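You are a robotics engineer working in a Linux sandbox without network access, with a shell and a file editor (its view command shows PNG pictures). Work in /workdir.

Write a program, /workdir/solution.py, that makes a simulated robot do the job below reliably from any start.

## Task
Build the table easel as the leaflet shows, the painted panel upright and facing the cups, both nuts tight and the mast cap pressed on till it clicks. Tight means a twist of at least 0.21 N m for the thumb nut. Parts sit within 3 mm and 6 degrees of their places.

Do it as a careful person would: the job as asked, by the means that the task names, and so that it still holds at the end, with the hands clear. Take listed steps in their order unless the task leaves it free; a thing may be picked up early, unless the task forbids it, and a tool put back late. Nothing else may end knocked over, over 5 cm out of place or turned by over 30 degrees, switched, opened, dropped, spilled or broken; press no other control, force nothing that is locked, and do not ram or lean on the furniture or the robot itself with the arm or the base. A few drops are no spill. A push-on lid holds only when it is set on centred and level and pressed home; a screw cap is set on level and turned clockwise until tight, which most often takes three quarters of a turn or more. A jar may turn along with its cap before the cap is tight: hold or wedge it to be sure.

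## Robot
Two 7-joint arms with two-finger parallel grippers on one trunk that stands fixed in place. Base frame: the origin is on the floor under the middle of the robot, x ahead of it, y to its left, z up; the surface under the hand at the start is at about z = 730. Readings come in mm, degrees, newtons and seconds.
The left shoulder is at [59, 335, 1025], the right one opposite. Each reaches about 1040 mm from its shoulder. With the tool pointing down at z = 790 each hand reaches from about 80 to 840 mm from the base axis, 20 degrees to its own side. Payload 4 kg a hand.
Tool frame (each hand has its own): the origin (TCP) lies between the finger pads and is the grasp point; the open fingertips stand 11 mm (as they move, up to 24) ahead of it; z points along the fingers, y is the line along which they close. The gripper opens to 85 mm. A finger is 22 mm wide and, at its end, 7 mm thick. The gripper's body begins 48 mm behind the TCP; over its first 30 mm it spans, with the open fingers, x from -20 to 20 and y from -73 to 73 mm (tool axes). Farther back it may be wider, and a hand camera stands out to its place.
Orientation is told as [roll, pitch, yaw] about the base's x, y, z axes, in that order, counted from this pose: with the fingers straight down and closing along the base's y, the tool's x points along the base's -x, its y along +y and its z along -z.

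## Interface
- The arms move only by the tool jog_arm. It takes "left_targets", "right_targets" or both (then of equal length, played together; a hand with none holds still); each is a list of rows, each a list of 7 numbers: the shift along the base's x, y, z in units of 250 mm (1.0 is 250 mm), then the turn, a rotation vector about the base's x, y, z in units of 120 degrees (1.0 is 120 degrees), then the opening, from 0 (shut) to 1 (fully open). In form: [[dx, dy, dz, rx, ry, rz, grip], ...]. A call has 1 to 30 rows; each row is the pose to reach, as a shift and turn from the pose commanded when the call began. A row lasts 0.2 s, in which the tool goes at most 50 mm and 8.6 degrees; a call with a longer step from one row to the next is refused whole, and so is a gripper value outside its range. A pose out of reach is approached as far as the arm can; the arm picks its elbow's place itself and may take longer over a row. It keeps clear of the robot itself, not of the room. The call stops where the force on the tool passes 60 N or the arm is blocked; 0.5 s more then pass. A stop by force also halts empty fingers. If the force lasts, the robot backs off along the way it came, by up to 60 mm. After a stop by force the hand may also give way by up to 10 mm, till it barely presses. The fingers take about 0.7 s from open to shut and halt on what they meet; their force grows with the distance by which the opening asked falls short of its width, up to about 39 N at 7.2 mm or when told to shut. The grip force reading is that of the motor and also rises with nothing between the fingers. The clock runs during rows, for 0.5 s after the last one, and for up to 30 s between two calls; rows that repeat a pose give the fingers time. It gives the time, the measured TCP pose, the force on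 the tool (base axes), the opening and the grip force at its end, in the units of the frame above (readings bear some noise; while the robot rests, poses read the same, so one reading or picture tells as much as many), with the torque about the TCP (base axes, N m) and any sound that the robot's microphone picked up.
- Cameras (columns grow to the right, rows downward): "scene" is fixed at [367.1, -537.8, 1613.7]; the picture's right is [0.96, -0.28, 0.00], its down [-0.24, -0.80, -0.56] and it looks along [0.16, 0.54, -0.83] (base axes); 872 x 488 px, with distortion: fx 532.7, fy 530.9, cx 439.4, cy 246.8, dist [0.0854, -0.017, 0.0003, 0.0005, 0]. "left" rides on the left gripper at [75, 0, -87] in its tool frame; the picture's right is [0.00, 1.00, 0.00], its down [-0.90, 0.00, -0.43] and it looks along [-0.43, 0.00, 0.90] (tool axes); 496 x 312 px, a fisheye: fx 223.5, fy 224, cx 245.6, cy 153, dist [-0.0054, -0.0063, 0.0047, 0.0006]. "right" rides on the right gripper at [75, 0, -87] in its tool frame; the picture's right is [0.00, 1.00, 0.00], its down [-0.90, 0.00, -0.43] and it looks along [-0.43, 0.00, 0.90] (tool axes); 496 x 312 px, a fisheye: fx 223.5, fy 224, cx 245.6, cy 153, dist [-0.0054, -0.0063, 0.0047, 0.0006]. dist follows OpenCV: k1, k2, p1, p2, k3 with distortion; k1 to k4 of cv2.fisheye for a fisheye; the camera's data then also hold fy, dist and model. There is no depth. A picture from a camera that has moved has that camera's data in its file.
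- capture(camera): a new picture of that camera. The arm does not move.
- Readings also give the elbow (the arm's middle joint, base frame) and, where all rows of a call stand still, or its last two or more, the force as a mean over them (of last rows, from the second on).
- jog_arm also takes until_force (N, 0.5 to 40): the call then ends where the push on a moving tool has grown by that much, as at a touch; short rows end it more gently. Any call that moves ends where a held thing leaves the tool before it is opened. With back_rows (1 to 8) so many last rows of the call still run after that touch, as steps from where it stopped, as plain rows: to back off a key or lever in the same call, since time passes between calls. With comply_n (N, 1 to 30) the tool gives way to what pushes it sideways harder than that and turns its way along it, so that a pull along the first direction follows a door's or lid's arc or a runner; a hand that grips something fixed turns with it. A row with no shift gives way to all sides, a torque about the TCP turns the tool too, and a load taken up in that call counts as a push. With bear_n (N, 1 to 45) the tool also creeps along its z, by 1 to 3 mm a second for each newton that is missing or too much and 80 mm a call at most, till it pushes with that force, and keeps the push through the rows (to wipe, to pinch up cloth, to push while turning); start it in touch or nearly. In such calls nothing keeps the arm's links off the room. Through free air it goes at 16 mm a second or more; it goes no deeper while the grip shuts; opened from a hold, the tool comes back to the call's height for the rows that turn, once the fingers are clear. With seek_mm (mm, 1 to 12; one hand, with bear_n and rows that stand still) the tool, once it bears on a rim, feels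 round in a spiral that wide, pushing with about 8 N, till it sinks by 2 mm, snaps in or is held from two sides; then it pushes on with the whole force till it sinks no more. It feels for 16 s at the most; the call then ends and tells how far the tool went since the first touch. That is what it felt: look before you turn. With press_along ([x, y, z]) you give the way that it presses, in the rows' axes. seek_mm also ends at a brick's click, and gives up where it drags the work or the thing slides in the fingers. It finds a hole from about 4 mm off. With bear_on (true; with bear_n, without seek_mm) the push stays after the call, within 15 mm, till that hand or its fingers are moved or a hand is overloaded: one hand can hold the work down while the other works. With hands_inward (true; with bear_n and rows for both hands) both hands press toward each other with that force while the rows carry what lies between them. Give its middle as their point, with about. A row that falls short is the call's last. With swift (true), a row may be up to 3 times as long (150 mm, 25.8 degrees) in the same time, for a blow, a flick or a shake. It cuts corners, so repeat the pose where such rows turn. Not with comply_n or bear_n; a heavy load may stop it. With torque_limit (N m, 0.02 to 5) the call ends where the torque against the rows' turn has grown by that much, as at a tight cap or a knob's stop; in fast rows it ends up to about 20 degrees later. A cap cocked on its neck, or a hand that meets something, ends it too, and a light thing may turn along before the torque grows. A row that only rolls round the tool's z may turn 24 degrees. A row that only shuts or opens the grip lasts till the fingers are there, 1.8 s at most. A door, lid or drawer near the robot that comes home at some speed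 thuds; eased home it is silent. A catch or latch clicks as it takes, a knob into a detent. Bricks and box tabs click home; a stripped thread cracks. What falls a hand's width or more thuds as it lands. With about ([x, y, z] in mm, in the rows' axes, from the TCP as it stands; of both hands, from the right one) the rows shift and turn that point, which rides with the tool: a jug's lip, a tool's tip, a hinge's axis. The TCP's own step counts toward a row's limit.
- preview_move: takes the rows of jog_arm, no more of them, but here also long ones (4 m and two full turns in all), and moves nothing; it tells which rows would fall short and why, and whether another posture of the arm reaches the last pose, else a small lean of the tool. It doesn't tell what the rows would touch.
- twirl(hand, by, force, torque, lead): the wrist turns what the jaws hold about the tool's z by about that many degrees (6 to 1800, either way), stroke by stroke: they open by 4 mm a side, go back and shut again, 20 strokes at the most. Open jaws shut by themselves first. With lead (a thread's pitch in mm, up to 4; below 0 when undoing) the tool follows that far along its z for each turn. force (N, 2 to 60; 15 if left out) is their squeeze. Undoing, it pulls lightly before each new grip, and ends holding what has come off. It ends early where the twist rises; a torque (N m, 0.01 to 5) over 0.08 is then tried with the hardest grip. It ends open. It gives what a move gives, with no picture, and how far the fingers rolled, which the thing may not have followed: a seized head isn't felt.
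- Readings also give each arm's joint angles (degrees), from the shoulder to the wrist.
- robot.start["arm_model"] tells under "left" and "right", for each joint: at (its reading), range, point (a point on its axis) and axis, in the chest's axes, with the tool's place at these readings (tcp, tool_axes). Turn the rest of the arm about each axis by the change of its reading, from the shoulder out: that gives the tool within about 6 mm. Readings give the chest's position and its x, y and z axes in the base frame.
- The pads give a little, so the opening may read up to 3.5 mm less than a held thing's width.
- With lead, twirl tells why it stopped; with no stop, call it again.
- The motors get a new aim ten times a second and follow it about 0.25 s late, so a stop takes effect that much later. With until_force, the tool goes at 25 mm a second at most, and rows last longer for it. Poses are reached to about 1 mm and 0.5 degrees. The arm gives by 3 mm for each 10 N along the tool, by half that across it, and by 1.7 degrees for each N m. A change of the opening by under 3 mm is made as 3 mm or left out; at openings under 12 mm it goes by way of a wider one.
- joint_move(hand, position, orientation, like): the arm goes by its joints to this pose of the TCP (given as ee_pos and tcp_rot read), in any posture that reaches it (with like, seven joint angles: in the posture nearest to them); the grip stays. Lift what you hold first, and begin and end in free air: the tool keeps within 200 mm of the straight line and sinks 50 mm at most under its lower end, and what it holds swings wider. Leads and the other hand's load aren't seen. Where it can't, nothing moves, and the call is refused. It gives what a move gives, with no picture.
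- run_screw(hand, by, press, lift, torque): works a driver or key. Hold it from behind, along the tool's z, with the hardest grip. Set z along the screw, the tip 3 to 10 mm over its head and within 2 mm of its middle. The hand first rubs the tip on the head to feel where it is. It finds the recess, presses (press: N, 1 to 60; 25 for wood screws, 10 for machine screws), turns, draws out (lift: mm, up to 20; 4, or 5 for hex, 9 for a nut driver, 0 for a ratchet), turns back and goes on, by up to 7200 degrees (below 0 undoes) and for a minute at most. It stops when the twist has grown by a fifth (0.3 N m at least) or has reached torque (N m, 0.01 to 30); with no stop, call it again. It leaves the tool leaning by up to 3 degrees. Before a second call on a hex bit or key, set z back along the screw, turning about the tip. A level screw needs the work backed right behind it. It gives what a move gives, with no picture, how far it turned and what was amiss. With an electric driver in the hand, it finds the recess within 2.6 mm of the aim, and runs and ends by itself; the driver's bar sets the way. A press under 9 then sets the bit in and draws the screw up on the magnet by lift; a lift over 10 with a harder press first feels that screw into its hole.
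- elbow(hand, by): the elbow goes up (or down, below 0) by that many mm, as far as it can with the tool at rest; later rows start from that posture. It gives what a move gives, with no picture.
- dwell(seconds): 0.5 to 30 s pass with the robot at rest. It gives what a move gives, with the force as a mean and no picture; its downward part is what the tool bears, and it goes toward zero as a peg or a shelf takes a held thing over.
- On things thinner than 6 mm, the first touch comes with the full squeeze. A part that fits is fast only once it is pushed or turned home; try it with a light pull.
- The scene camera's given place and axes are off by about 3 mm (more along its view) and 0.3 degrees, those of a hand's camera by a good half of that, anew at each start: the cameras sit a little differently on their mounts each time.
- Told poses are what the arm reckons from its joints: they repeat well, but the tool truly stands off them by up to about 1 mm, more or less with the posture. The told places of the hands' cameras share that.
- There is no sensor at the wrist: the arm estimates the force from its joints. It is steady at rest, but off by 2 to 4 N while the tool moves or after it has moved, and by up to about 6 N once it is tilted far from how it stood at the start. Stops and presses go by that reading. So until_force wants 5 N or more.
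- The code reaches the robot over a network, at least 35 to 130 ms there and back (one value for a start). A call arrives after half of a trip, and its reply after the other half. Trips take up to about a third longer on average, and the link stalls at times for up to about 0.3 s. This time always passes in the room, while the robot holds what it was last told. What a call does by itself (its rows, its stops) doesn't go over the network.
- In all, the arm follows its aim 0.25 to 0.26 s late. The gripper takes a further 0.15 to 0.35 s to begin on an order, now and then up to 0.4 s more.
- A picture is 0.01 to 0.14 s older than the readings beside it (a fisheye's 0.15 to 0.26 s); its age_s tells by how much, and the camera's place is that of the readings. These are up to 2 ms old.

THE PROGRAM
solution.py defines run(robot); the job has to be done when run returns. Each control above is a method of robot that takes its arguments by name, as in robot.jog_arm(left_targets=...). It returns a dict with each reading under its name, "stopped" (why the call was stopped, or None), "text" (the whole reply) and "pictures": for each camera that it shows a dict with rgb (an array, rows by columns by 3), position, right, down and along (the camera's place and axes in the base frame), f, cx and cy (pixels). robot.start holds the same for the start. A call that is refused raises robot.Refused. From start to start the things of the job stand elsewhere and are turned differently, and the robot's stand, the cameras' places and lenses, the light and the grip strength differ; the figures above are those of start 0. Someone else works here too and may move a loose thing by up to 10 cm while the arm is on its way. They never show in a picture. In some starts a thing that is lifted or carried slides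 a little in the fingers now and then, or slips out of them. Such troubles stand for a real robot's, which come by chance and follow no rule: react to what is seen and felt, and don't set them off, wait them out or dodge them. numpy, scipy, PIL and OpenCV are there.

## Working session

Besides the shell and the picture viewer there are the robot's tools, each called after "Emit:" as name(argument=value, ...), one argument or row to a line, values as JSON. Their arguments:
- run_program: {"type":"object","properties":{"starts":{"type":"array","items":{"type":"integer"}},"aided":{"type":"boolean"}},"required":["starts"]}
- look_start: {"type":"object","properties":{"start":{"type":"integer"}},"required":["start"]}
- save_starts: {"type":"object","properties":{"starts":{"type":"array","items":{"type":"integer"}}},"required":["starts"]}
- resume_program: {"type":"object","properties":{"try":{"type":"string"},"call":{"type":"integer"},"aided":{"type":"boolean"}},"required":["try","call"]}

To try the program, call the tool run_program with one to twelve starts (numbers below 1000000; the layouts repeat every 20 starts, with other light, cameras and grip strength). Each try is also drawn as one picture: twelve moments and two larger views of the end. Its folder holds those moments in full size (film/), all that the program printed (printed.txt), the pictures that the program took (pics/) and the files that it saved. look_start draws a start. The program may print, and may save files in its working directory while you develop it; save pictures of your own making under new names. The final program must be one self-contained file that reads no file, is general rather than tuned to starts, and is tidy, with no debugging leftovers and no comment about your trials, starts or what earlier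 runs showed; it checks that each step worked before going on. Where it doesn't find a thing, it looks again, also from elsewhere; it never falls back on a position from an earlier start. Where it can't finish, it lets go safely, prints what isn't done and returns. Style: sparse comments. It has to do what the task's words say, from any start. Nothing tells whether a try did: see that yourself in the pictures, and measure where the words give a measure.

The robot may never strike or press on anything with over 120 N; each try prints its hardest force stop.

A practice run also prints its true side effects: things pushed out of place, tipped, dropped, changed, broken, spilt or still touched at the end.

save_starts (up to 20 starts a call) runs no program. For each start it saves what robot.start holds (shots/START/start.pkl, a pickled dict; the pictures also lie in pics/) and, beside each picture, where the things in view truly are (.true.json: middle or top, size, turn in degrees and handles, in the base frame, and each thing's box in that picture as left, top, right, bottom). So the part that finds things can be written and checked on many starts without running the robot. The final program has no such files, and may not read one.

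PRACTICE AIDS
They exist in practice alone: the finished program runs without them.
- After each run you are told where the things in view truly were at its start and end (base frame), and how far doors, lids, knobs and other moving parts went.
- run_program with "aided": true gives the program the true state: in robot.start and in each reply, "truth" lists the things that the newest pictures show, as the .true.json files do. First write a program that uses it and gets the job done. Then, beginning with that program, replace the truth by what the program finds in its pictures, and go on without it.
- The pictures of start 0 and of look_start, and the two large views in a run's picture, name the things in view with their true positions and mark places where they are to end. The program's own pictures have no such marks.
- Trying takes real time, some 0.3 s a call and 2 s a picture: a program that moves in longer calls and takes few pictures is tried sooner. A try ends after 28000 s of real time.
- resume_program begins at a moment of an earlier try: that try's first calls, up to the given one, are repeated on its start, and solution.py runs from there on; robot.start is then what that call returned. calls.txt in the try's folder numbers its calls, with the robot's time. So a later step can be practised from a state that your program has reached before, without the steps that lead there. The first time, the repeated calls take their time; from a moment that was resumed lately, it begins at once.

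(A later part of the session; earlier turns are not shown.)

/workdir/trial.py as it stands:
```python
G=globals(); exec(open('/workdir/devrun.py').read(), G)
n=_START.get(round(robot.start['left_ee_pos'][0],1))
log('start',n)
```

```bash
cd /workdir && cat src/h_rig.py
```

```text
# ---------------------------------------------------------------- moving and looking

# The table stands in a corner: the arms keep within this distance to the left of the mat's middle.
WALL = 662.


class Astray(Exception):
    """A thing is not where it was believed to be."""


class Blocked(Failed):
    """An arm was held up on its way."""


class Rig:
    """The robot and what it knows of the table."""

    def __init__(self, robot):
        self.robot = robot
        self.arms = [Arm(robot.start, name) for name in ('left', 'right')]
        self.things, self.fitted, self.views, self.faults = [], {}, [], []
        self.mat = self.base = None
        self.heard = ''
        self.reply = robot.start  # dev

    def read(self, reply):
        for arm in self.arms:
            arm.read(reply)
            if arm.thing:
                arm.thing.T = arm.at @ arm.hold
        self.heard += str(reply.get('heard') or '')
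        self.reply = reply  # dev
        if reply.get('heard'): log('   heard', reply['heard'])  # dev

    def jog(self, paths, touching=False, **options):
        """Plays each arm's poses. Returns why the robot stopped, if it did."""
        count = max(map(len, paths.values())) + 1
        paths = {arm: list(path) + [path[-1]] * (count - len(path)) for arm, path in paths.items()}
        size = 20 if any(gap(arm.aim, T)[1] > 80 for arm, path in paths.items() for T in path) else 30
        for first in range(0, count, size):
            pieces = {arm: path[first:first + size] for arm, path in paths.items()}
            targets = {f'{arm.name}_targets': rows_for(arm, piece) for arm, piece in pieces.items()}
            reply = self.robot.jog_arm(**targets, **options)
            self.read(reply)
            stopped = reply['stopped'] or ('out of reach' if 'out of reach' in reply['text'] else '')
            if stopped and 'as was asked' not in stopped: log('   STOP', stopped[:150], [l for l in reply['text'].split('\n') if 'reach' in l])  # dev
            for arm, piece in pieces.items():
                if not stopped:
                    arm.aim = piece[-1]
                elif "row's line" in stopped:
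                    line = chain([arm.aim, *piece], .2, 1.)
                    arm.aim = min(line, key=lambda T: np.hypot(*gap(T, arm.at)))
                else:
                    arm.aim = arm.at
            if 'left the tool' in stopped:
                if any(arm.thing for arm in paths):
                    raise Astray
                # Shut fingers that come away from a touch are taken to have lost something.
                here = min(range(first, count)[:size], key=lambda i: sum(np.hypot(*gap(path[i], arm.at)) for arm, path in paths.items()))
                return self.jog({arm: chain([arm.aim, *path[here:]]) for arm, path in paths.items()}, touching, **options)
            if stopped:
                return stopped
        if not touching:
            for arm in paths:
                # The joints stick a little, so the commanded pose is learnt from many readings.
                miss = offset(arm.at, arm.aim, np.zeros(3))
                if norm(miss[:3]) > 1.2 or norm(miss[3:]) > .6: log('   miss', miss)  # dev
                arm.aim = nudged(arm.aim, miss * (.2 if norm(miss[:3]) < 1.5 and norm(miss[3:]) < .8 else 1), arm.aim[:3, 3])
        return ''

    def move(self, arm, *goals, touching=False):
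        if self.jog({arm: chain([arm.aim, *goals])}, touching):
            raise Blocked(f'the {arm.name} arm was held up')

    def feel(self, arm, goal, force=7., step=4.):
        """A straight move that ends at a touch. Tells whether it met something."""
        return bool(self.jog({arm: between(arm.aim, goal, step)}, True, until_force=force))

    def jaws(self, arm, width):
        arm.grip = width
        self.jog({arm: [arm.aim]}, True)

    def room(self, arm, *without):
        """What an arm has to keep clear of. For no arm in particular, the other one does not count."""
        things = [t for t in self.things if t not in without and not (arm and t is arm.thing)]
        wall = Solids.of([box(1500, (WALL, WALL + 500), (0, 1500), pose(self.mat.middle))])
        return Room(things, [wall] + [a.bulk() for a in self.arms if arm and a is not arm])

    def balls(self, arm):
        if arm.thing:
            return np.vstack([hand_balls(round(arm.opening)), load_balls(arm.thing, arm.hold)])
        return hand_balls(round(max(arm.opening, arm.grip)))

    def travel(self, arm, goal, then=()):
        """Takes the hand to a pose, around what is in the way, if it can go on from there. Tells whether it went."""
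        room, balls = self.room(arm), self.balls(arm)
        path, q = arm.route(arm.q, arm.aim, goal, balls, room, then)
        for y, yaw in itertools.product((200, 420), (60, 200)):
            if path is None:
                middle = pose([460, y * arm.side, 1100], rot(Z * yaw * arm.side) @ DOWN)
                first, q = arm.route(arm.q, arm.aim, middle, balls, room)
                more, q = arm.route(q, middle, goal, balls, room, then) if first else (None, None)
                path = more and first + more
        if path is None:
            return False
        q = arm.follow(arm.q, path)[-1]  # dev
        said = self.robot.preview_move(**{f'{arm.name}_targets': rows_for(arm, spread(np.array(path), 30))})['text']  # dev
        began = self.reply['t']  # dev
        stopped = self.jog({arm: path})
        if stopped or np.abs(q - arm.q).max() > .2 or 'row' in said or self.reply['t'] - began > .3 * len(path) + 2: log('   travel', arm.name, len(path), '%.1fs' % (self.reply['t'] - began), np.degrees(q).round(), np.degrees(arm.q).round(), said[:200])  # dev
        if stopped and stopped != 'out of reach':
            raise Blocked(f'the {arm.name} arm was held up')
        return not stopped

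    def park(self, arm, afresh=False):
        if gap(arm.aim, arm.rest)[0] > 20 and not self.travel(arm, arm.rest):
            high = np.r_[arm.aim[:2, 3], max(arm.aim[2, 3], arm.rest[2, 3])]
            if not any(self.travel(arm, arm.within_reach(pose(high, R @ arm.aim[:3, :3]))) for R in (swing(arm.aim[:3, 2], -Z), LEVEL)):
                self.jog({arm: between(arm.aim, arm.within_reach(pose(high, arm.aim[:3, :3])))})
        if afresh or gap(arm.aim, arm.rest)[0] > 20 or not arm.at_ease(arm.q):
            began, q = self.reply['t'], arm.q  # dev
            angles = Rotation.from_matrix(arm.rest[:3, :3] @ DOWN).as_euler('xyz', degrees=True)
            for _ in range(3):
                with contextlib.suppress(self.robot.Refused):
                    self.read(self.robot.joint_move(hand=arm.name, position=arm.rest[:3, 3].tolist(), orientation=angles.tolist(),
                                                    like=np.degrees(arm.home).tolist()))
                    arm.aim = arm.rest if gap(arm.at, arm.rest)[0] < 3 else arm.at
                    break
            if gap(arm.aim, arm.rest)[0] > 20:
                raise Blocked(f'the {arm.name} arm could not be taken aside')
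            log('   unwound', arm.name, np.degrees(q).round(), np.degrees(arm.q).round(), '%.1fs' % (self.reply['t'] - began), gap(arm.at, arm.aim))  # dev

    def reach(self, arm, goal, then=()):
        if not self.travel(arm, goal, then):
            self.park(arm, True)
            if not self.travel(arm, goal, then) and not self.travel(arm, goal):
                raise Failed(f'the {arm.name} arm found no way')

    def unwind(self):
        """Rests an arm whose elbow or wrist has drifted into an awkward posture."""
        for arm in self.arms:
            if not arm.at_ease(arm.route(arm.q, arm.aim, arm.rest, self.balls(arm), self.room(arm))[1]):
                self.park(arm)

    def use(self, arm):
        self.park(self.arms[arm is self.arms[0]])

    def look(self, arm):
        reply = self.robot.capture(camera=arm.name)
        picture = reply['pictures'][arm.name]
        # The hand's pose and the camera's are two noisy readings of the same thing.
        arm.lenses.append(inv(arm.at) @ camera_pose(picture))
        lens = squared(np.mean(arm.lenses, 0))
        arm.at = squared((arm.at + camera_pose(picture) @ inv(lens)) / 2)
        if arm.thing:
            arm.thing.T = arm.at @ arm.hold
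        view = View(picture, arm.at, arm.opening, arm.mount)
        view.told = arm.at @ lens
        view.number = self.shots = getattr(self, 'shots', -1) + 1  # dev
        view.truth = reply.get('truth')  # dev
        view.before = dict(things=[(t.kind, t.T) for t in self.things], fitted={k: self.things.index(t) for k, t in self.fitted.items() if t in self.things}, hand=arm.name, held=arm.thing and self.things.index(arm.thing), seat=arm.seat, width=arm.plan and arm.plan.grip.width)  # dev
        self.views.append(view)
        return view

    def vantage(self, target, distance, unlike=(), arms=None):
        """Takes a picture of a point from a clear spot, unlike the given views. None if there is no such spot."""
        leans = [np.zeros(3)] + [n * a for a in (20, 40, 55) for n in circle(10)]
        turns = [rot(lean) @ rot(Z * yaw) @ DOWN for lean in leans for yaw in range(0, 360, 30)]
        sight = rot(Y * -12) @ Z
        tools = np.array([pose(target - R @ (EYE + sight * distance), R) for R in turns])
        eyes = target - tools[:, :3, :3] @ sight * distance
        alike = sum(20 * ramp(unit(eyes - target) @ unit(v.T[:3, 3] - target), .75, .97) for v in unlike)
        others = [t for t in self.things if not t.shape.solids.distance(place(inv(t.T), [target])).min() < 8]
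        spots = []
        for arm in arms or self.arms:
            away = np.array([np.dot(gap(arm.aim, T), (.01, .04)) for T in tools])
            spots += [(cost, arm, T, eye) for cost, T, eye in zip(strain(arm, tools) + away + alike, tools, eyes) if cost < np.inf]
        tries = 12
        for _, arm, tool, eye in sorted(spots, key=lambda s: s[0]):
            points = target + np.vstack([circle(6) * 15, Z * 5])
            if not any(t.shape.hides(place(inv(t.T), eye), place(inv(t.T), points)).sum() > 1 for t in others if t.kind != 'mat'):
                if self.room(None, arm.thing).admits(self.balls(arm), [tool], 25):
                    self.use(arm)
                    if self.travel(arm, tool):
                        return self.look(arm)
                    tries -= 1
                    if not tries:
                        break

    # ------------------------------------------------------------ taking stock

    def find_mat(self):
        self.views = [View(self.robot.start['pictures'][a.name], a.at, a.opening, a.mount) for a in self.arms]
        for x in (400, 500, None):
            self.mat = landmark(Chart(self.views, (150, 950), (-650, 750), [], 5.), 'mat', [], np.arange(-8, 9, 2.))
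            if self.mat:
                self.things.append(self.mat)
                return
            if x:
                self.jog({a: between(a.aim, pose([x, 230 * a.side, 1120], DOWN)) for a in self.arms})
                for arm in self.arms:
                    self.look(arm)
        raise Failed('the mat was not found')

    def chart(self, views, cell=3., back=330, others=None):
        x, y = self.mat.middle[:2]
        return Chart(views, (x - 270, x + back), (y - 550, y + 570), others or self.things, cell)

    def tune(self):
        calibrate(self.things, self.views, [FLAT if t.kind in LANDMARKS else doubt(3., .5) for t in self.things], (5, 3, 2, 1.5))

    def survey(self):
        self.find_mat()
        for arm in self.arms:
            arm.mount.patch = place(self.mat.T, grid((-160, 160), (-425, 425), 14, 0.).reshape(-1, 3))
        for x, height, pitch, y in [(-100, 255, 15, y) for y in (0, 160, 320)] + [(0, 270, -5, y) for y in (320, 160, 0)]:
            R = rot(Y * pitch) @ DOWN
            tools = [pose(place(self.mat.T, [x, y + first, height]) - R @ EYE, R) for first in (75, -405)]
            self.jog({arm: between(arm.aim, arm.within_reach(T)) for arm, T in zip(self.arms, tools)})
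            for arm in self.arms:
                self.look(arm)
        self.tune()
        self.base = landmark(self.chart(self.views, 5.), 'base', self.things, np.arange(-45, 46, 3.))
        if not self.base:
            raise Failed('the base was not found')
        self.things.append(self.base)
        chart = self.chart(self.views, 4., 450)
        self.things += filter(None, [landmark(chart, 'leaflet', self.things, np.arange(-40, 41, 2.))])
        self.things += search(chart, 'panel', 1, self.things)
        self.tune()
        self.take_stock(self.views)
        self.things += search(self.chart(self.views), 'block', 1, self.things)
        self.tune()
        for fallen in (False, True):
            for spots in ([(200, -300), (200, 0), (200, 300)], [(-80, -460), (-200, 0), (-80, 480)]):
                if self.missing():
                    for x, y in spots:
                        self.vantage(place(self.mat.T, [x, y, 0]), 250, self.views[-6:] if fallen else ())
                    self.take_stock(self.views, fallen)
        for thing in list(self.things):
            self.things += fixtures(thing, self.mat)

    def missing(self):
        counts = {kind: n - sum(t.kind == kind for t in self.things) for kind, n in KIT.items()}
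        return {kind: n for kind, n in counts.items() if n > 0}

    def take_stock(self, views, fallen=False):
        chart = self.chart(views)
        for kind, count in self.missing().items():
            self.things += search(chart, kind, count, self.things, fallen)

    def inspect(self, thing, count):
        """Fits a thing's pose to new close pictures from several sides."""
        views = []
        for _ in range(count):
            views += filter(None, [self.vantage(thing.middle, 130 + thing.shape.radius, views)])
            if views and merit(thing, views[-1:], self.things) < .2:
                raise Astray
        thing.views = views + best_views(thing, thing.views, self.things, 2)
        polish(thing, thing.views, self.things, thing.fallen)
        self.note('inspect', views, [thing])  # dev

    def recover(self, thing):
        """Finds a thing again that has been moved or has fallen."""
        others = [t for t in self.things if t is not thing]
        # One that has not fallen may still stand about where it stood.
        self.things = others + [Thing(thing.kind, thing.T)] * (not thing.fallen or thing.kind == 'panel' and thing.T[2, 3] < MAT + 12)
        last = thing.middle * [1, 1, 0] + Z * MAT
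        everywhere = [place(self.mat.T, [x, y, 0]) for x, y in ((-120, 300), (150, 350), (150, 0), (150, -350), (-120, -300), (-150, 0))]
        views = []
        try:
            for spots in ([last, last], [last], sorted(everywhere, key=lambda p: norm(p - last))[:3], everywhere):
                for spot in spots:
                    views += filter(None, [self.vantage(spot, 260, views[-2:])])
                xs, ys = last[:2, None] + [-220, 220]
                chart = Chart(views, xs, ys, others) if len(spots) < 3 else self.chart(views, others=others)
                for found in search(chart, thing.kind, 1, others, thing.fallen):
                    thing.T, thing.views, thing.checked = found.T, views, False
                    self.note('recover', views, [thing])  # dev
                    return
        finally:
            self.things = others + [thing]
        raise Failed(f'the {thing.kind} was lost')

    def note(self, tag, views, things, *more):  # dev
        import pickle  # dev
        said = []  # dev
        for t in things:  # dev
            truth = [q for v in views for q in (getattr(v, 'truth', None) or []) if t.kind in q['name'] and not (t.kind in ('mast', 'panel') and q['name'].endswith(('cap', 'clamp')))]  # dev
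            near = min(truth, key=lambda q: norm(t.middle - q['centre'])) if truth else None  # dev
            said.append('%s m%.2f' % (t.kind, merit(t, views[-1:], self.things)) + (' e%s t%d/%d' % ((t.middle - near['centre']).round(1), round(angle(t.T[:3, 2], Z)), near['tilt']) if near else ''))  # dev
        log('%.0f' % self.reply['t'], tag, '#%s' % [getattr(v, 'number', -1) for v in views], *said, *more)  # dev
        with open('notes.pkl', 'ab') as f:  # dev
            for v in views: pickle.dump(dict(tag=tag, n=getattr(v, 'number', -1), png=cv2.imencode('.png', v.rgb)[1], cam=(v.focal, v.centre, v.bend, v.told, v.mount.error, v.grey), tool=v.tool, width=v.width, truth=getattr(v, 'truth', None), before=getattr(v, 'before', None), things=[(t.kind, t.T, t in things) for t in self.things]), f)  # dev


def rows_for(arm, poses):
    rows, last = [], np.zeros(3)
    for T in poses:
        turn = rotvec(T[:3, :3] @ arm.aim[:3, :3].T)
        last = min(turn, turn - 360 * unit(turn), key=lambda r: norm(r - last))
        rows.append(np.r_[(T[:3, 3] - arm.aim[:3, 3]) / 250, last / 120, arm.grip / 85].tolist())
    return rows


def fixtures(thing, mat):
    """The holders in which the kit's small parts and the panel come."""
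    floor = thing.T[:3, 3] * [1, 1, 0] + Z * MAT
    if thing.kind == 'washer' and thing.T[2, 3] > MAT + 4:
        return [Thing('bar', pose(floor, mat.T[:3, :3]))]
    if thing.kind == 'peg':
        along = unit(thing.T[:3, 2] * [1, 1, 0])
        return [Thing('cradle', pose(floor + along * 18, swing(X, along)))]
    if thing.kind == 'panel':
        return [Thing('feet', pose(floor, swing(Y, thing.T[:3, 1] * [1, 1, 0])))]
    return []
```

```bash
cd /workdir && sed -n 1,400p src/i_job.py
```

```text
# ---------------------------------------------------------------- building

# The leaflet's steps: a part, and on which side of the easel it goes.
STEPS = [(kind, side) for kind, sides in (
    ('upright', SIDES), ('peg', SIDES), ('ledge', [0]), ('rail', [0]), ('washer', SIDES), ('nut', SIDES), ('mast', [0]),
    ('peg', [0]), ('panel', [0]), ('clamp', [0]), ('cap', [0]), ('cup', SIDES)) for side in sides]
SEARCH = [np.zeros(3)] + [n * r for r, k in ((.7, 4), (1.4, 6), (2.2, 9)) for n in circle(k)[np.argsort(np.arange(k) % 3, kind='stable')]]
PECKS = (0, .6, -.6, 1.2, -1.2, .3, -.3, .9, -.9, 1.7, -1.7)
# The thread's pitch, the height of a tight nut on its post, and more turning than it takes to get there.
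PITCH, SEAT, RUN = 1.2, 172., 2900.
TWIST = .25
# Sharp square fits go in corner first: the corner, the tilt, where it starts beside its place and how far past that it is drawn.
CORNERS = {
    'ledge': ((-10.5, 0, 0), (0, -15, 0), (-2, 2.5, 0), (2, 0, 0)),
    'mast': ((-4.2, 7.7, -21), (-10, -14, 0), (2, -2.5, 0), (-2.5, 1.2, 0)),
    'clamp': ((-7.5, 11.5, 0), (-8, -10, 0), (-1.5, 1.5, 0), (2.5, -1.2, 0)),
}
# How deep that corner is when the tilted part rests on the rim.
DIPS = {'ledge': 5.4, 'mast': 1.8, 'clamp': 2.3}


class Misfit(Exception):
    """A part does not go in, or its place is not to be seen."""


class Site:
    """Where a part first meets its place (entry), where it is let go (handed), where it ends, and what guides it.

    Over the last `lead` mm before its entry it is already between other parts.
    """

    def __init__(self, kind, entry, final, guides, lead=0., rest=0.):
        self.kind, self.entry, self.final, self.guides, self.lead = kind, entry, final, guides, lead
        self.way = unit(final[:3, 3] - entry[:3, 3])
        self.handed = shifted(final, -self.way * rest)
        self.corner, self.tilt, self.aside, self.past = np.array(CORNERS.get(kind, np.zeros((4, 3)))) @ entry[:3, :3].T
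        self.track = [self.before(lead + (12 if rest else 22)), self.before(3), self.before(-16 if kind == 'ledge' else -4), self.handed]
        if kind == 'panel':
            self.track.insert(0, shifted(self.track[0], entry[:3, 0] * -45))

    def before(self, distance, aside=0.):
        # The ledge keeps what tilt its play allows, which spares the arm's reach.
        tilts = ((-100, -85, -16, -10, -6, -3.5), (0, .17, .17, .27, .45, 1)) if self.kind == 'ledge' else ((-3.5, -2), (0, 1))
        T = turned(self.entry, self.tilt * np.interp(distance, *tilts), self.entry[:3, 3] + self.corner)
        return shifted(T, aside - self.way * distance)

    def depth(self, T):
        """How far a part's leading corner has gone in."""
        return self.way @ (place(T, self.corner @ self.entry[:3, :3]) - self.entry[:3, 3] - self.corner)

    def short(self, thing):
        """How far a held part still has to go."""
        return self.way @ (self.handed[:3, 3] - thing.T[:3, 3])


class Builder(Rig):
    def site(self, kind, side):
        def on(thing, at, depth, R=LEVEL, **more):
            final = thing.T @ pose(at, R)
            return Site(kind, final @ pose(Z * depth), final, [thing], **more)

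        def across(height):
            a, b = (place(post.T, Z * height) for post in posts)
            return pose((a + b) / 2, swing(Y, (b - a) * [1, 1, 0]))

        posts = [self.fitted.get(('upright', s)) for s in SIDES]
        post, ledge, rail, mast = (self.fitted.get(key) for key in (('upright', side), ('ledge', 0), ('rail', 0), ('mast', 0)))
        if kind == 'upright':
            return on(self.base, (0, side * POST, 0), 20)
        if kind == 'peg':
            return on(post, (-10, 0, 32), -30, LYING) if side else on(rail, (13, 0, 13.2), -30, LYING.T, rest=14)
        if kind == 'ledge':
            return Site(kind, across(146), across(35.5), posts, 38)
        if kind == 'rail':
            return Site(kind, across(184), across(146), posts)
        if kind in ('washer', 'nut'):
            return Site(kind, *[pose(place(post.T, Z * z)) for z in (184, 171 if kind == 'washer' else 179)], [post])
        if kind == 'mast':
            return on(rail, (0, 0, 22), 21)
        if kind == 'panel':
            return on(ledge, (-21.5, 0, 10), 10, lead=10)
        if kind == 'clamp':
            return on(mast, (0, 0, 28), 28, lead=9)
        if kind == 'cap':
            return on(mast, (0, 0, 56), 9)
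        return on(self.base, (-80, side * 36, -8), 8)

    def loose(self, kind):
        return [t for t in self.things if t.kind == kind and t not in self.fitted.values()]

    # ------------------------------------------------------------ keeping track

    def follow_easel(self, views, guides=()):
        """Brings the easel, and then the parts that are to guide the next one, in line with the pictures. False if it is not there."""
        parts = [self.base, *self.fitted.values()]
        poses, level = [part.T for part in parts], shifted(self.base.T, Z * (MAT + 26 - self.base.T[2, 3]))
        update(self.base, views, self.things, doubt((.7, .7, .3), (.01, .01, .2)), doubt((4., 4., .3), (.01, .01, 2.)), level, parts[1:])
        if not self.shown(parts, views[-1:]):
            for part, T in zip(parts, poses):
                part.T = T
            return False
        for thing in guides:
            R, step = thing.T[:3, :3], next((k for k, t in self.fitted.items() if t is thing), None)
            if thing.kind == 'upright':
                foot = R @ (-Z * 10 - thing.shape.middle)
                update(thing, views, self.things, doubt((.4, .4, .15), (.3, .3, 1.), R, foot),
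                       doubt((.6, .6, .15), (1.2, 1.2, 1.5), R, foot), self.site(*step).final)
            elif thing.kind == 'panel':
                self.follow_lean(thing, views, self.things)
            elif step:
                update(thing, views, self.things, doubt((.8, .8, .25), (.25, .25, .4)), doubt((2.5, 2.5, .4), (.7, .7, 1.)))
        return True

    def shown(self, things, views):
        """False if the pictures should show the things well and do not."""
        shown, due = sum(support(thing, views, self.things) for thing in things)
        log('   shown', things[0].kind, round(shown), round(due)) if shown < .45 * due else None  # dev
        return shown > .36 * due - 12

    def review(self):
        """Looks the easel over from two sides, and finds it again if it has been moved."""
        parts, views = [self.base, *self.fitted.values()], []
        for _ in range(2):
            views += filter(None, [self.vantage(place(self.base.T, [-30, 0, 60]), 300, views)])
        if views and not self.follow_easel(views, parts[1:]):
            others = [t for t in self.things if t not in parts]
            x, y, _ = self.base.middle
            found = landmark(Chart(views, (x - 260, x + 260), (y - 300, y + 300), others, 5.), 'base', others, np.arange(-60, 61, 3.))
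            change = found.T @ inv(self.base.T) if found else np.eye(4)
            for part in parts:
                part.T = squared(change @ part.T)
            self.follow_easel(views, parts[1:])
        self.note('review', views, parts)  # dev
        return views

    def follow_lean(self, panel, views, others):
        """Measures how the panel leans on its foot."""
        foot, across = panel.T[:3, 3], panel.T[:3, 1]
        erect = turned(panel.T, rotvec(swing(panel.T[:3, 2], Z)))
        near, far = (doubt((d, d, .4), (.3, lean, .7), panel.T[:3, :3], foot - panel.middle) for d, lean in ((.7, 1.), (1.5, 5.)))
        update(panel, views, others, near, far, jumps=[turned(erect, across * a) for a in (-5, -2.5, 0, 2.5, 5)])

    def follow_load(self, arm, view, slide=3.):
        """Measures how the part sits in the fingers."""
        thing, R = arm.thing, arm.at[:3, :3]
        pinch = place(arm.at, Z * (tip(arm.plan.grip.width) - 6))
        # The hand's own camera cannot tell how a peg or a washer tilts.
        tilt = 1. if thing.kind in ('peg', 'washer') else 7.
        near = doubt((.5, .2, .5), (.3, .6, .3), R, pinch - thing.middle)
        far = doubt((slide, .2, slide), (.4, tilt, .5), R, pinch - thing.middle)
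        jumps = [turned(thing.T, R[:, 1] * a, pinch) for a in (-18, -8, 8, 18) if tilt > 1]
        jumps += [shifted(thing.T, R @ n * 5) for n in (X, -X, Z, -Z) if slide > 1 and thing.kind != 'washer']
        old, hold = arm.glimpse

        def credible(T):
            stayed, moved = (resemblance(thing.kind, old, old.tool @ hold, view, P) for P in (arm.at @ hold, T))
            log('   slip? %.2f %.2f' % (stayed, moved), offset(T, arm.at @ hold, thing.shape.middle).round(1))  # dev
            return stayed < max(.7, moved)

        slipped = update(thing, [view], self.things, near, far, arm.at @ arm.seat, jumps=jumps, credible=credible)
        arm.hold = inv(arm.at) @ thing.T
        arm.glimpse = view, arm.hold
        if slipped:
            arm.seat = arm.hold

    # ------------------------------------------------------------ taking and letting go

    def confirm(self, thing, view):
        """Makes sure that a thing is still there, and measures its place once more."""
        seen, others = Thing(thing.kind, thing.T), [t for t in self.things if t is not thing]
        tilt = .3 if levelled(thing, others) else 2.
        if thing.kind == 'panel':
            self.follow_lean(seen, [view], others)
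        else:
            update(seen, [view], others, doubt((1., 1., .4), (tilt, tilt, 1.5)), doubt((4., 4., .4), (tilt, tilt, 6.)))
        if support(seen, [view], others)[1] > 40 and merit(seen, [view], others) < .33:
            self.note('not there', [view], [thing])  # dev
            raise Astray
        was = thing.T  # dev
        thing.T = seen.T
        self.note('take', [view], [thing], offset(thing.T, was, thing.shape.middle).round(1))  # dev

    def take(self, thing, way):
        arm, grip = way.arm, way.grip
        self.use(arm)
        arm.grip = way.gapes[0]
        tool = thing.T @ way.taken
        self.reach(arm, backed(tool), [tool, lifted(arm, thing, tool)])
        self.confirm(thing, self.look(arm))
        tool = thing.T @ way.taken
        self.move(arm, backed(tool, 22))
        if self.feel(arm, tool) and gap(arm.at, tool)[0] > 2.5:
            log('   blocked', gap(arm.at, tool), arm.force)  # dev
            self.move(arm, backed(tool))
            raise Astray
        self.jaws(arm, grip.width - 4 if thing.kind == 'cup' else 0)
        log('   grip', arm.opening, grip.width, offset(arm.at, tool, np.zeros(3)))  # dev
        if not -4 < arm.opening - grip.width < 2.5:
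            self.jaws(arm, way.gapes[0])
            self.move(arm, backed(tool))
            raise Astray
        # The fingers centre a part and square it up, but leave it as it was along the pads.
        miss = offset(inv(tool) @ arm.at, np.eye(4), np.zeros(3)) * [1, 0, 1, 0, 1, 0]
        arm.thing, arm.plan, arm.hold = thing, way, inv(way.given @ pose(miss[:3], rot(miss[3:])))
        arm.seat, arm.source, arm.glimpse = arm.hold, arm.at @ arm.hold, (self.look(arm), arm.hold)
        self.move(arm, lifted(arm, thing, arm.aim))

    def let_go(self, arm, then=None):
        thing, arm.thing = arm.thing, None
        thing.views = []
        self.jaws(arm, arm.plan.gapes[1])
        if then:
            then(arm, thing)
        self.jog({arm: between(arm.aim, withdrawn(arm, arm.aim))})

    def escape(self, arm):
        """Opens the hand and backs it out into free air."""
        room, arm.thing = self.room(arm), None
        self.jaws(arm, arm.plan.gapes[1])
        out = -arm.aim[:3, 2]
        ways = [out, unit(out + Z), Z, unit(Z - X), -X]
        way = next((w for w in ways if room.admits(self.balls(arm), [shifted(arm.aim, w * d) for d in (15, 30, 50)], -1)), out)
        self.feel(arm, arm.within_reach(shifted(arm.aim, way * 50), REACH, 262), 15, 8)

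    def set_down(self, arm, final):
        thing = arm.thing
        self.reach(arm, shifted(final, Z * 35) @ inv(arm.hold), [final @ inv(arm.hold)])
        view = self.look(arm)
        self.follow_load(arm, view)
        self.note('stage', [view], [thing])  # dev
        self.bring(arm, shifted(final, Z * 8))
        self.feel(arm, shifted(final, -Z * .5) @ inv(arm.hold), 6, 2)
        thing.T = final
        self.let_go(arm)

    def put_back(self, arm):
        arm.plan.gapes = arm.plan.gapes[::-1]
        self.set_down(arm, arm.source)

    def stages(self, thing):
        """Poses on free spots of the mat in which a part may be easier to take, the likelier ones first."""
        spots = place(self.mat.T, grid((-135, 136), (-390, 391), 15, 0.).reshape(-1, 3))
        spots = spots[place(inv(self.base.T), spots)[:, 0] < 0]
        solids = Solids.join(t.shape.bulk.moved(t.T) for t in self.things if t not in (thing, self.mat))
        free = np.minimum(solids.distance(spots + Z * 5).min(1), solids.distance(spots + Z * 100).min(1) - 40)
        spots, free = spots[free > 25], free[free > 25]
        spots = spots[np.argsort(np.abs(spots[:, 1]) / 4 + np.abs(spots[:, 0] - 480) / 3 - np.minimum(free, 70) * 3)]
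        rests = [usual_rest(thing.kind)]
        if thing.T[2, :3] @ rests[0][2] < .6:
            rests += [LYING] if thing.kind in ROUND else [rot((X if thing.kind == 'clamp' else Y) * s * 90) for s in SIDES]
        hull, options = spread(thing.shape.hull, 60), []
        for (n, rest), yaw in itertools.product(enumerate(rests), (0, 90, 180, 270)):
            R, chosen = rot(Z * yaw) @ rest, []
            for spot in spots if yaw == 0 or thing.kind not in ROUND or n else ():
                if len(chosen) < 5 and all(norm(spot - p) > 80 for p in chosen):
                    T = pose(spot - R @ thing.shape.middle * [1, 1, 0] - Z * (thing.shape.hull @ R[2]).min(), R)
                    if solids.distance(place(T, hull)).min() > 8:
                        options.append((3 * n + len(chosen), T))
                        chosen.append(spot)
        return [T for _, T in sorted(options, key=lambda option: option[0])]

    def restage(self, thing, track=None):
        """Puts a part down elsewhere, or another way up, so that it can be taken for its place."""
        room, stages = self.room(None, thing), self.stages(thing) if thing.kind != 'panel' else []
        # A tilted part that cannot be taken square is taken a little askew.
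        up = max(np.vstack([thing.T[:3, :3].T, -thing.T[:3, :3].T]), key=lambda axis: axis[2])
        askew = Thing(thing.kind, turned(thing.T, rotvec(swing(up, Z)) / 2, thing.middle))
        for like, final in itertools.product([thing, askew][:1 + (angle(up, Z) > 8)], stages):
            halfway = final[2, :3] @ usual_rest(thing.kind)[2] < .9
            way = plan(self.arms, room, like, [shifted(final, Z * 35), final], 12)
            if way and (halfway or not track or plan(self.arms, room, Thing(thing.kind, final), track, 12)):
                way.taken = inv(thing.T) @ like.T @ way.taken
                break
        else:
            raise Failed(f'there is no way to take the {thing.kind}')
        log('restage', thing.kind, describe(way, thing.T, final))  # dev
        self.take(thing, way)
        self.set_down(way.arm, final)
        thing.fallen |= thing.kind == 'peg'
        self.inspect(thing, 1)
        return True

    # ------------------------------------------------------------ putting together

    def bring(self, arm, T, touching=False):
        self.move(arm, T @ inv(arm.hold), touching=touching)

    def sight(self, arm, step, views):
        """Measures the held part and its place, with a new picture and the earlier ones that still hold."""
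        views.append(self.look(arm))
        old, hold = self.site(*step), arm.hold  # dev
        self.follow_load(arm, views[-1])
        if not self.follow_easel(views, self.site(*step).guides):
            self.note('no easel', views[-1:], [self.base])  # dev
            raise Misfit
        site = self.site(*step)  # dev
        self.note('sight', views[-1:], [arm.thing] + site.guides, 'hold', offset(arm.hold, hold, np.zeros(3)).round(1), 'site', offset(site.entry, old.entry, np.zeros(3)).round(1))  # dev
        return self.site(*step)

    def approach(self, arm, step):
        """Carries the held part to just before its place, looking past it on the way."""
        site, views = self.site(*step), []
        tool, *then = site.track @ inv(arm.hold)
        past = shifted(tool, X * -55 if step[0] == 'ledge' else (tool[:3, 0] @ site.way * site.way - tool[:3, 0]) * 35)
        clear = self.room(arm).admits(self.balls(arm), [past] + between(past, tool, 10), 3)
        if step[0] in ('peg', 'panel') or not clear or arm.stretch(past) > REACH or not self.travel(arm, past, [tool, *then]):
            self.reach(arm, tool, then)
        site = self.sight(arm, step, views)
        if step[0] == 'panel':
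            self.bring(arm, shifted(site.track[1], site.entry[:3, 0] * 2))
            site = self.sight(arm, step, views)
            self.feel(arm, shifted(site.before(4), site.entry[:3, 0] * 2) @ inv(arm.hold))
            return site
        self.move(arm, site.track[0] @ inv(arm.hold), site.before(site.lead + 9) @ inv(arm.hold))
        site = self.sight(arm, step, views)
        if site.lead:
            self.feel(arm, site.before(4) @ inv(arm.hold))
        return site

    def insert(self, arm, step):
        """Brings the held part into its place. Where it catches, it is drawn back and tried a little to the side."""
        kind, site = step[0], self.approach(arm, step)
        for attempt, aside in enumerate(SEARCH[:5] if kind in (*CORNERS, 'peg') else SEARCH):
            aside = swing(Z, site.way) @ aside
            if kind == 'peg':
                self.bring(arm, site.before(3, 2 * aside))
                if all(self.probe(arm, site, depth, 2 * aside) for depth in (11, site.depth(site.handed) + 1)):
                    return
            elif kind in CORNERS:
                if self.angle_in(arm, step, aside) and self.slide_home(arm, self.site(*step), 0.):
                    return
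            else:
                bias = site.entry[:3, 0] * -1.2 * (kind == 'panel')
                self.bring(arm, site.before(3, aside + bias))
                caught = self.feel(arm, site.before(-3, aside + bias) @ inv(arm.hold), 7, 1.5)
                log('   caught %.1f' % site.depth(arm.thing.T), arm.force) if caught else None  # dev
                if (not caught or site.short(arm.thing) < 5.5) and self.slide_home(arm, site, aside):
                    return
            self.draw_out(arm, site)
            if attempt % 3 == 1 or kind in (*CORNERS, 'peg'):
                site = self.sight(arm, step, [])
        raise Misfit

    def slide_home(self, arm, site, aside):
        """Pushes a part on to its seat. Tells whether it is in far enough to be let go."""
        thing, length = arm.thing, site.depth(site.handed)
        for force in (7, 10, 11, 12):
            start = site.depth(thing.T)
            depths = np.r_[np.arange(start + 4, length - 2, 5), length - .5, length + 1]
            stopped = self.jog({arm: [site.before(-d, aside) @ inv(arm.hold) for d in depths]}, True, until_force=force)
            off = thing.T[:3, 3] - site.final[:3, 3] + site.way * site.short(thing)  # dev
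            log('   home', bool(stopped), 'left %.1f' % site.short(thing), 'off', off.round(1), arm.force, arm.moment)  # dev
            if site.short(thing) < (5.5 if thing.kind == 'cap' else 2.5):
                return True
            if site.depth(thing.T) < 5 or force > 7 and site.depth(thing.T) < start + 3.5:
                break
            # The force reading is unsteady, so a stop is tried again.
            self.jog({arm: [shifted(arm.aim, -site.way * 1.5)]}, True)
        # A part that only binds in the fingers sinks home by itself.
        return site.depth(thing.T) > 6

    def draw_out(self, arm, site):
        depth = max(site.depth(arm.thing.T), 0)
        clear = shifted(site.before(-2 * depth), -site.way * (2 * depth + 2))
        self.jog({arm: chain([arm.aim, clear @ inv(arm.hold), site.before(4) @ inv(arm.hold)], 5, 4)}, True)

    def retreat(self, arm, step):
        """Draws the held part back the way it came."""
        site = self.site(*step)
        for T in site.track[-3::-1]:
            if site.depth(T) < site.depth(arm.thing.T):
                self.feel(arm, T @ inv(arm.hold), 15, 5)

    def yielded(self, site, view, most):
        """How far a peg's hole has given way, by a picture."""
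        guide = site.guides[0] if site.guides[0].kind == 'rail' else self.base
        others = [t for t in self.things if t is not guide]
        fits = [Thing(guide.kind, shifted(guide.T, site.way * d)) for d in np.arange(-1, most + 2, 2)]
        for fit in fits:
            refine(fit, [view], others, (5, 3, 2, 1.5), doubt((1.5, 1.5, .4), (.5, 1.5, 1.), self.base.T[:3, :3], site.entry[:3, 3] - guide.middle))
        best = max(fits, key=lambda fit: np.dot(support(fit, [view], others), (1, -.3)))
        return site.way @ ((best.T @ inv(guide.T) @ site.entry)[:3, 3] - site.entry[:3, 3])

    def probe(self, arm, site, depth, aside):
        """Pushes a peg so far into its hole. The loose easel yields before much is felt, so a picture has to tell if it went."""
        before = arm.force  # dev
        stopped = self.feel(arm, site.before(-depth, aside) @ inv(arm.hold), 6, 2)
        view = self.look(arm)
        gone = site.depth(arm.thing.T) - self.yielded(site, view, min(depth, 14))
        self.note('probe', [view], [arm.thing, *site.guides], stopped, 'depth %.1f of %.1f/%.1f' % (gone, site.depth(arm.thing.T), depth), arm.force - before)  # dev
        return gone > depth - (7 if site.guides[0].kind == 'rail' else 4)

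    def peck(self, arm, site, tilted):
        """Sets the tilted ledge down at other and other places along it, till both posts drop into its holes. Gives that shift."""
        top, centre, shift = site.depth(arm.thing.T), 0., site.aside
        for second in (False, True):
            for y in PECKS[second:]:
                depth, start, shift = site.depth(arm.thing.T) - 2.7, shift, site.aside + site.entry[:3, 1] * (centre + y - 2.5)
```

```bash
cd /workdir && sed -n 400,760p src/i_job.py
```

```text
                depth, start, shift = site.depth(arm.thing.T) - 2.7, shift, site.aside + site.entry[:3, 1] * (centre + y - 2.5)
                self.jog({arm: [tilted(depth, start)] * 2 + [tilted(depth, shift)]}, True)
                self.feel(arm, tilted(top + 8, shift), 7, 1.5)
                top, sunk = min(top, site.depth(arm.thing.T)), site.depth(arm.thing.T) - top
                log('   peck %.1f %.1f sunk %.1f' % (centre + y, (arm.thing.T[:3, 3] - site.entry[:3, 3]) @ site.entry[:3, 1], sunk), arm.force, arm.moment)  # dev
                if sunk > 3.8:
                    return shift
                # One post is in and now leans along with the ledge.
                if sunk > 1.5 and not second:
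                    centre += y
                    break

    def angle_in(self, arm, step, aside):
        """Dips a corner past the rim, draws it against the walls and straightens the part. Tells whether it is in."""
        site, thing = self.site(*step), arm.thing

        def tool(depth, shift):
            return site.before(-depth, aside + shift) @ inv(arm.hold)

        def tilted(depth, shift):
            return shifted(tool(0, shift), site.way * depth)

        def creep(*poses, **options):
            return self.jog({arm: chain([arm.aim, *poses], 1.5, 2)}, True, **options)

        self.move(arm, tool(-4, site.aside))
        self.move(arm, tool(-2, site.aside))
        stopped = self.feel(arm, tilted(6, site.aside), 7 if thing.kind == 'ledge' else 5, .7)
        log('   landed', stopped, '%.1f' % site.depth(thing.T), '%.1f' % site.depth(arm.aim @ arm.hold), arm.force, arm.moment)  # dev
        shift = self.peck(arm, site, tilted) if thing.kind == 'ledge' else site.aside
        if shift is None:
            return False
        past = site.past + site.entry[:3, 1] * (site.entry[:3, 1] @ shift) * (thing.kind == 'ledge')
        arm.hold = inv(arm.at) @ shifted(thing.T, site.way * (DIPS[thing.kind] - site.depth(thing.T)))
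        depth = DIPS[thing.kind] * .62
        creep(tilted(depth, shift), tilted(depth, past))
        log('   drawn %.1f' % site.depth(thing.T), arm.force, arm.moment)  # dev
        if thing.kind == 'ledge':
            stopped = creep(*[tool(d, past - site.past * k) for d, k in ((5, 0), (6, 0), (9, .3), (12, .7))], until_force=9)
        else:
            stopped = creep(shifted(tool(3.5, past), site.way * (depth - 3)), tool(7, past / 2), until_force=7)
        view = self.look(arm)
        self.follow_load(arm, view, .5 if thing.kind == 'ledge' else 3.)
        ends = [site.depth(shifted(thing.T, thing.T[:3, 1] * s * POST * (thing.kind == 'ledge'))) for s in SIDES]
        self.note('angled', [view], [thing], bool(stopped), np.array(ends), arm.force, arm.moment)  # dev
        if min(ends) > (7 if thing.kind == 'ledge' else 4):
            self.follow_easel([view])
            return True

    def examined(self, thing):
        doubtful = thing.fallen or thing.kind in ('nut', 'cap', 'cup') or not levelled(thing, self.things)
        if doubtful and not thing.checked and thing.kind != 'panel':
            self.inspect(thing, 1 if thing.T[2, 2] > .98 and not thing.fallen else 2)
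        thing.checked = True
        return thing

    def persist(self, action, choose):
        """Repeats an action till it tells that it is done, and finds the chosen part again if it goes astray."""
        for _ in range(8):
            thing = choose()
            try:
                self.unwind()
                if action(self.examined(thing)):
                    return
            except Astray:
                for arm in self.arms:
                    if arm.thing:
                        thing.fallen = True
                        self.escape(arm)
                self.recover(thing)
            except Blocked:
                log('blocked')  # dev
                self.leave()
        raise Failed(f'the {thing.kind} could not be put in place')

    def fit(self, step):
        def choose():
            if step in self.fitted:
                return self.fitted[step]
            final, things = self.site(*step).final, self.loose(step[0])
            if not things:
                raise Failed(f'no {step[0]} was found')
            return min(things, key=lambda t: norm(t.middle - final[:3, 3]) - 100 * (t.T[:3, 2] @ final[:3, 2]))

        def attempt(thing):
            if step in self.fitted:
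                return True
            track = self.site(*step).track
            way = plan(self.arms, self.room(None, thing), thing, track)
            if not way:
                self.restage(thing, track)
                return False
            log('plan', step, describe(way, thing.T, track[-1]))  # dev
            self.take(thing, way)
            self.heard = ''
            try:
                self.insert(way.arm, step)
            except Misfit:
                log('misfit')  # dev
                self.retreat(way.arm, step)
                self.put_back(way.arm)
                self.inspect(thing, 1)
                self.review()
                return False
            self.finish(way.arm, step)
            return True

        self.persist(attempt, choose)
        if step[0] == 'nut':
            self.persist(lambda nut: self.tighten(nut, self.fitted['upright', step[1]]), choose)
        if step[0] == 'cap' and 'snap' not in self.heard:
            self.persist(self.press, choose)

    def finish(self, arm, step):
        thing, kind = arm.thing, step[0]
        if kind == 'nut':
            self.turn(arm, thing, 90)
        if kind == 'cap' and 'snap' not in self.heard:
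            self.feel(arm, shifted(arm.aim, -Z * 7), 10, 1.5)
            log('   pushed', self.site(*step).short(thing), arm.force)  # dev
        try:
            self.let_go(arm, self.shove if step == ('peg', 0) else None)
        finally:
            thing.T = shifted(self.site(*step).final, -Z * 3 * (kind == 'washer'))
            self.fitted[step] = thing
        view = self.look(arm)
        was = thing.T  # dev
        self.follow_easel([view], [thing])
        self.note('done', [view], [thing], offset(thing.T, was, thing.shape.middle).round(1))  # dev
        if not self.present(thing, view):
            del self.fitted[step]
            thing.fallen = True
            raise Astray

    def present(self, thing, view):
        """Whether a picture, or one of two more from elsewhere, shows a fitted part in its place."""
        views = [view]
        while merit(thing, views[-1:], self.things) < .25:
            view = len(views) < 3 and self.vantage(thing.middle, 120 + thing.shape.radius, views)
            if not view:
                return len(views) < 2
            views.append(view)
            self.follow_easel([view], [thing])
            self.note('again', [view], [thing])  # dev
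        return True

    def shove(self, arm, peg):
        """Pushes the started rear peg home with the side of the shut fingers."""
        site, room = self.site('peg', 0), Room([peg])
        back = next(d for d in np.arange(0, 40, .5) if room.admits(hand_balls(3), [shifted(arm.aim, -site.way * d)], .5))
        touch = shifted(arm.aim, -site.way * back)
        self.move(arm, shifted(touch, -site.way * 3))
        self.jaws(arm, 3)
        stopped = self.feel(arm, shifted(touch, site.way * (site.way @ (site.final[:3, 3] - peg.T[:3, 3]) + 6)), 6, 2)
        log('   shoved', back, stopped, gap(touch, arm.at), arm.force)  # dev
        self.move(arm, shifted(arm.aim, -site.way * 10))

    def overhead(self, point, lean, yaws):
        """The arms, the nearer first, with tool axes that lean so far toward the shoulder over a point."""
        for arm in sorted(self.arms, key=lambda a: norm(a.shoulder - point)):
            inward = unit((arm.shoulder - point) * [1, 1, 0])
            axes = [rot(cross(Z, inward) * lean) @ swing(-X, inward) @ rot(Z * yaw) @ DOWN for yaw in yaws]
            if arm.stretch(pose(point + Z * 20, axes[0])) < REACH:
                yield from ((arm, R) for R in axes)

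    def press(self, cap):
        """Presses the cap home with the fingertips."""
        top = place(cap.T, Z * sum(cap.shape.dome))
        for arm, R in itertools.chain(*(self.overhead(top + Z * 15, lean, (0, 180)) for lean in range(0, 36, 7))):
            tool = pose(top - R[:, 2] * tip(3), R)
            self.use(arm)
            if self.travel(arm, shifted(tool, Z * 30), [tool]):
                break
        else:
            raise Failed('the cap is out of reach')
        self.jaws(arm, 3)
        for force in (15, 28, 40):
            self.move(arm, shifted(tool, Z * 10))
            self.feel(arm, shifted(tool, -Z * 20), force, 2.5)
            log('   pressed', arm.at[2, 3] - tool[2, 3], arm.force)  # dev
            if 'snap' in self.heard:
                break
        self.move(arm, arm.within_reach(shifted(tool, Z * 40)))
        self.note('pressed', [self.look(arm)], [cap])  # dev
        if 'snap' not in self.heard:
            self.faults.append('the cap has not clicked')
        return True

    # ------------------------------------------------------------ the nuts

    def stroke(self, arm, q, tool, nut, degrees):
        """The poses of a turn about the nut's axis, as far as the arm can follow them, and the last posture."""
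        upright = angle(tool[:3, 2], -Z) < 1
        axis, about = (-tool[:3, 2], tool[:3, 3]) if upright else (Z, nut.middle)
        n = int(np.ceil(abs(degrees) / (23 if upright else 8)))
        poses = [shifted(turned(tool, axis * a, about), Z * PITCH * a / 360) for a in np.arange(1, n + 1) * -degrees / n]
        room, balls = self.room(arm, nut), hand_balls(38)
        postures = arm.follow(q, list(itertools.takewhile(lambda T: arm.stretch(T) < REACH - 2 and room.admits(balls, [T]), poses)))
        postures = list(itertools.takewhile(lambda p: arm.slack(p) > min(7, arm.slack(q) - .5), postures))
        return poses[:len(postures)], postures[-1] if postures else q

    def turn(self, arm, nut, degrees, torque=.3):
        """Turns the held nut clockwise. Tells how far it went and whether it stopped at the torque."""
        poses = self.stroke(arm, arm.q, arm.aim, nut, degrees)[0]
        if not poses:
            return 0., False
        steps = [arm.aim] + poses
        before = arm.moment  # dev
        stopped = self.jog({arm: poses}, True, torque_limit=torque)
        k = min(range(len(steps)), key=lambda i: gap(steps[i], arm.at)[1])
        went = k * gap(*steps[:2])[1]
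        log('   turn %.0f of %.0f' % (went, len(poses) * gap(*steps[:2])[1]), bool(stopped), before, arm.moment, arm.force, arm.at[:3, 3], arm.opening)  # dev
        return went, bool(stopped)

    def wrench(self, nut):
        """The arm, its first pose and the length of the longest strokes with which it can turn a nut."""
        for lean, sweep in ((0, 300), (0, 200), (7, 160), (7, 120), (14, 120), (14, 90), (21, 90), (21, 60), (28, 60)):
            for arm, R in self.overhead(nut.middle, lean, (0, 180) if lean else range(0, 360, 20)):
                tool = turned(pose(place(nut.T, Z * 8.5) - R[:, 2] * (tip(27) - 4), R), Z * sweep / 2, nut.middle)
                q = arm.route(arm.q, arm.aim, backed(tool, 25), hand_balls(38), self.room(arm, nut), [tool])[1]
                if q is not None and len(self.stroke(arm, q, tool, nut, sweep)[0]) * (8 if lean else 23) >= sweep:
                    log('   wrench', arm.name, lean, sweep)  # dev
                    return arm, tool, sweep
        raise Failed('a nut is out of reach')

    def tighten(self, nut, post):
        """Runs a nut down stroke by stroke, and goes on till the hardest grip turns it no farther."""
        self.use(min(self.arms, key=lambda a: norm(a.shoulder - nut.middle)))
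        arm, first, sweep = self.wrench(nut)
        self.use(arm)
        arm.grip, total, stops = 38, 0., 0
        self.reach(arm, backed(first, 25))
        self.feel(arm, first)
        for _ in range(70):
            self.jaws(arm, 0)
            went, stopped = self.turn(arm, nut, sweep)
            total, stops = total + went, stops + 1 if stopped and went < 100 else 0
            sink = min(PITCH * went / 360, nut.T[2, 3] - post.T[2, 3] - SEAT)
            nut.T, first = shifted(nut.T, -Z * sink), shifted(first, -Z * sink)
            self.jaws(arm, 38)
            back = self.stroke(arm, arm.q, arm.aim, nut, -went)[0]
            self.jog({arm: [shifted(T, Z * (first[2, 3] - T[2, 3])) for T in back] + [first]})
            if total > RUN or stops > 1 and total > RUN / 2:
                break
        nut.T = shifted(nut.T, Z * (post.T[2, 3] + SEAT - nut.T[2, 3]))
        if not self.snug(arm, nut, sweep):
            self.faults.append('a nut was not felt to be tight')
        self.jog({arm: between(arm.aim, withdrawn(arm, arm.aim))})
        self.note('tight', [self.look(arm)], [nut], total)  # dev
        return True

    def snug(self, arm, nut, sweep):
        """Gives a nut its last twist. Tells whether that was felt."""
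        if angle(arm.aim[:3, 2], -Z) < 1:
            self.jog({arm: self.stroke(arm, arm.q, arm.aim, nut, sweep / 2)[0] or [arm.aim]})
            for _ in range(4):
                reply = self.robot.twirl(hand=arm.name, by=120, force=60, torque=TWIST)
                self.read(reply)
                arm.aim = arm.at
                log('   twirl', [l for l in reply['text'].split('\n') if l.startswith(('fingers', 'strokes', 'stopped'))])  # dev
                if 'twist' in (reply['stopped'] or ''):
                    self.jaws(arm, 38)
                    return True
            self.jaws(arm, 38)
            return False
        first, felt = arm.aim, 0
        for _ in range(8):
            self.jaws(arm, 0)
            went, stopped = self.turn(arm, nut, min(sweep, 64), TWIST)
            self.jaws(arm, 38)
            self.jog({arm: self.stroke(arm, arm.q, arm.aim, nut, -went)[0] + [first]})
            felt += stopped
            if felt > 2:
                return True
        return False

    def draw_near(self):
        """Draws a base that stands at the end of the arms' reach a little closer, by its two recesses."""
        base, way = self.base, -self.base.T[:3, 0]
        if all(min(arm.stretch(pose(place(base.T, [0, s * POST, 200]), DOWN)) for arm in self.arms) < REACH for s in SIDES):
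            return
        room, hull = Room([t for t in self.things if t not in (self.mat, base)]), place(base.T, base.shape.hull + Z * 9)
        shift = max(itertools.takewhile(lambda d: not d or not room.touches(hull + way * d, np.full(len(hull), 8.)), range(0, 41, 5)))
        hook = pose((-80, 0, tip(65) - 5), DOWN)
        arm = min(self.arms, key=lambda a: a.stretch(base.T @ hook))
        self.use(arm)
        arm.grip = 65
        if shift > 10 and self.travel(arm, backed(base.T @ hook), [base.T @ hook]):
            self.follow_easel([self.look(arm)])
            tool = base.T @ hook
            self.move(arm, backed(tool, 15))
            if not self.feel(arm, tool):
                self.feel(arm, shifted(tool, way * (shift + 9)), 20)
                base.T = shifted(base.T, way * max(way @ (arm.at[:3, 3] - tool[:3, 3]) - 9, 0))
                self.move(arm, shifted(arm.aim, -way * 5))
            self.move(arm, backed(arm.aim))
            self.review()

    def prepare(self):
        """Fetches the parts that would be hard to reach behind the finished easel."""
        for thing in list(self.things):
            x, y, _ = place(inv(self.base.T), thing.middle)
            if thing.kind in KIT and x > 40 and abs(y) < 190:
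                with contextlib.suppress(Failed):
                    self.persist(self.restage, lambda: thing)

    def build(self):
        self.survey()
        for thing in self.things:
            thing.views = self.views
        self.note('survey', self.views[2:], [])  # dev
        self.views = []
        self.prepare()
        self.draw_near()
        for step in STEPS:
            if step[0] in SKIP or step in SKIP: continue  # dev
            self.fit(step)
            self.views = []
        views = self.review()
        for thing in self.fitted.values():
            if not self.shown([thing], views) and not self.present(thing, views[-1]):
                self.faults.append(f'the {thing.kind} is not seen in its place')

    def leave(self):
        """Puts down what is still held and takes the hands away."""
        for arm in self.arms if self.mat else ():
            for action in (self.put_back, self.escape):
                with contextlib.suppress(Failed, Astray, self.robot.Refused):
                    if arm.thing:
                        action(arm)
            with contextlib.suppress(Failed, self.robot.Refused):
                self.park(arm)


def describe(way, start, final):  # dev
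    def one(T): return '(z%s x%s s%.0f)' % (T[:3, 2].round(1), T[:3, 0].round(1), way.arm.stretch(T))  # dev
    return ' '.join([way.arm.name, 'w%g' % way.grip.width, str(way.grip.spot), 'c%.1f' % way.grip.cost, one(start @ way.taken), one(final @ way.given), str(way.gapes)])  # dev
# dev
# dev
SKIP = ()  # dev
def run(robot):
    exec(open('/workdir/trial.py').read(), globals(), dict(robot=robot))  # dev
    builder = Builder(robot)
    try:
        builder.build()
    except (Failed, robot.Refused) as reason:
        left = dict.fromkeys(kind for kind, side in STEPS if (kind, side) not in builder.fitted)
        builder.faults.append(f'{reason}; still to fit: {", ".join(left) or "nothing"}')
    builder.leave()
    log('END', builder.reply['t'], builder.faults)  # dev
    for fault in builder.faults:
        print('Not done:', fault)
```

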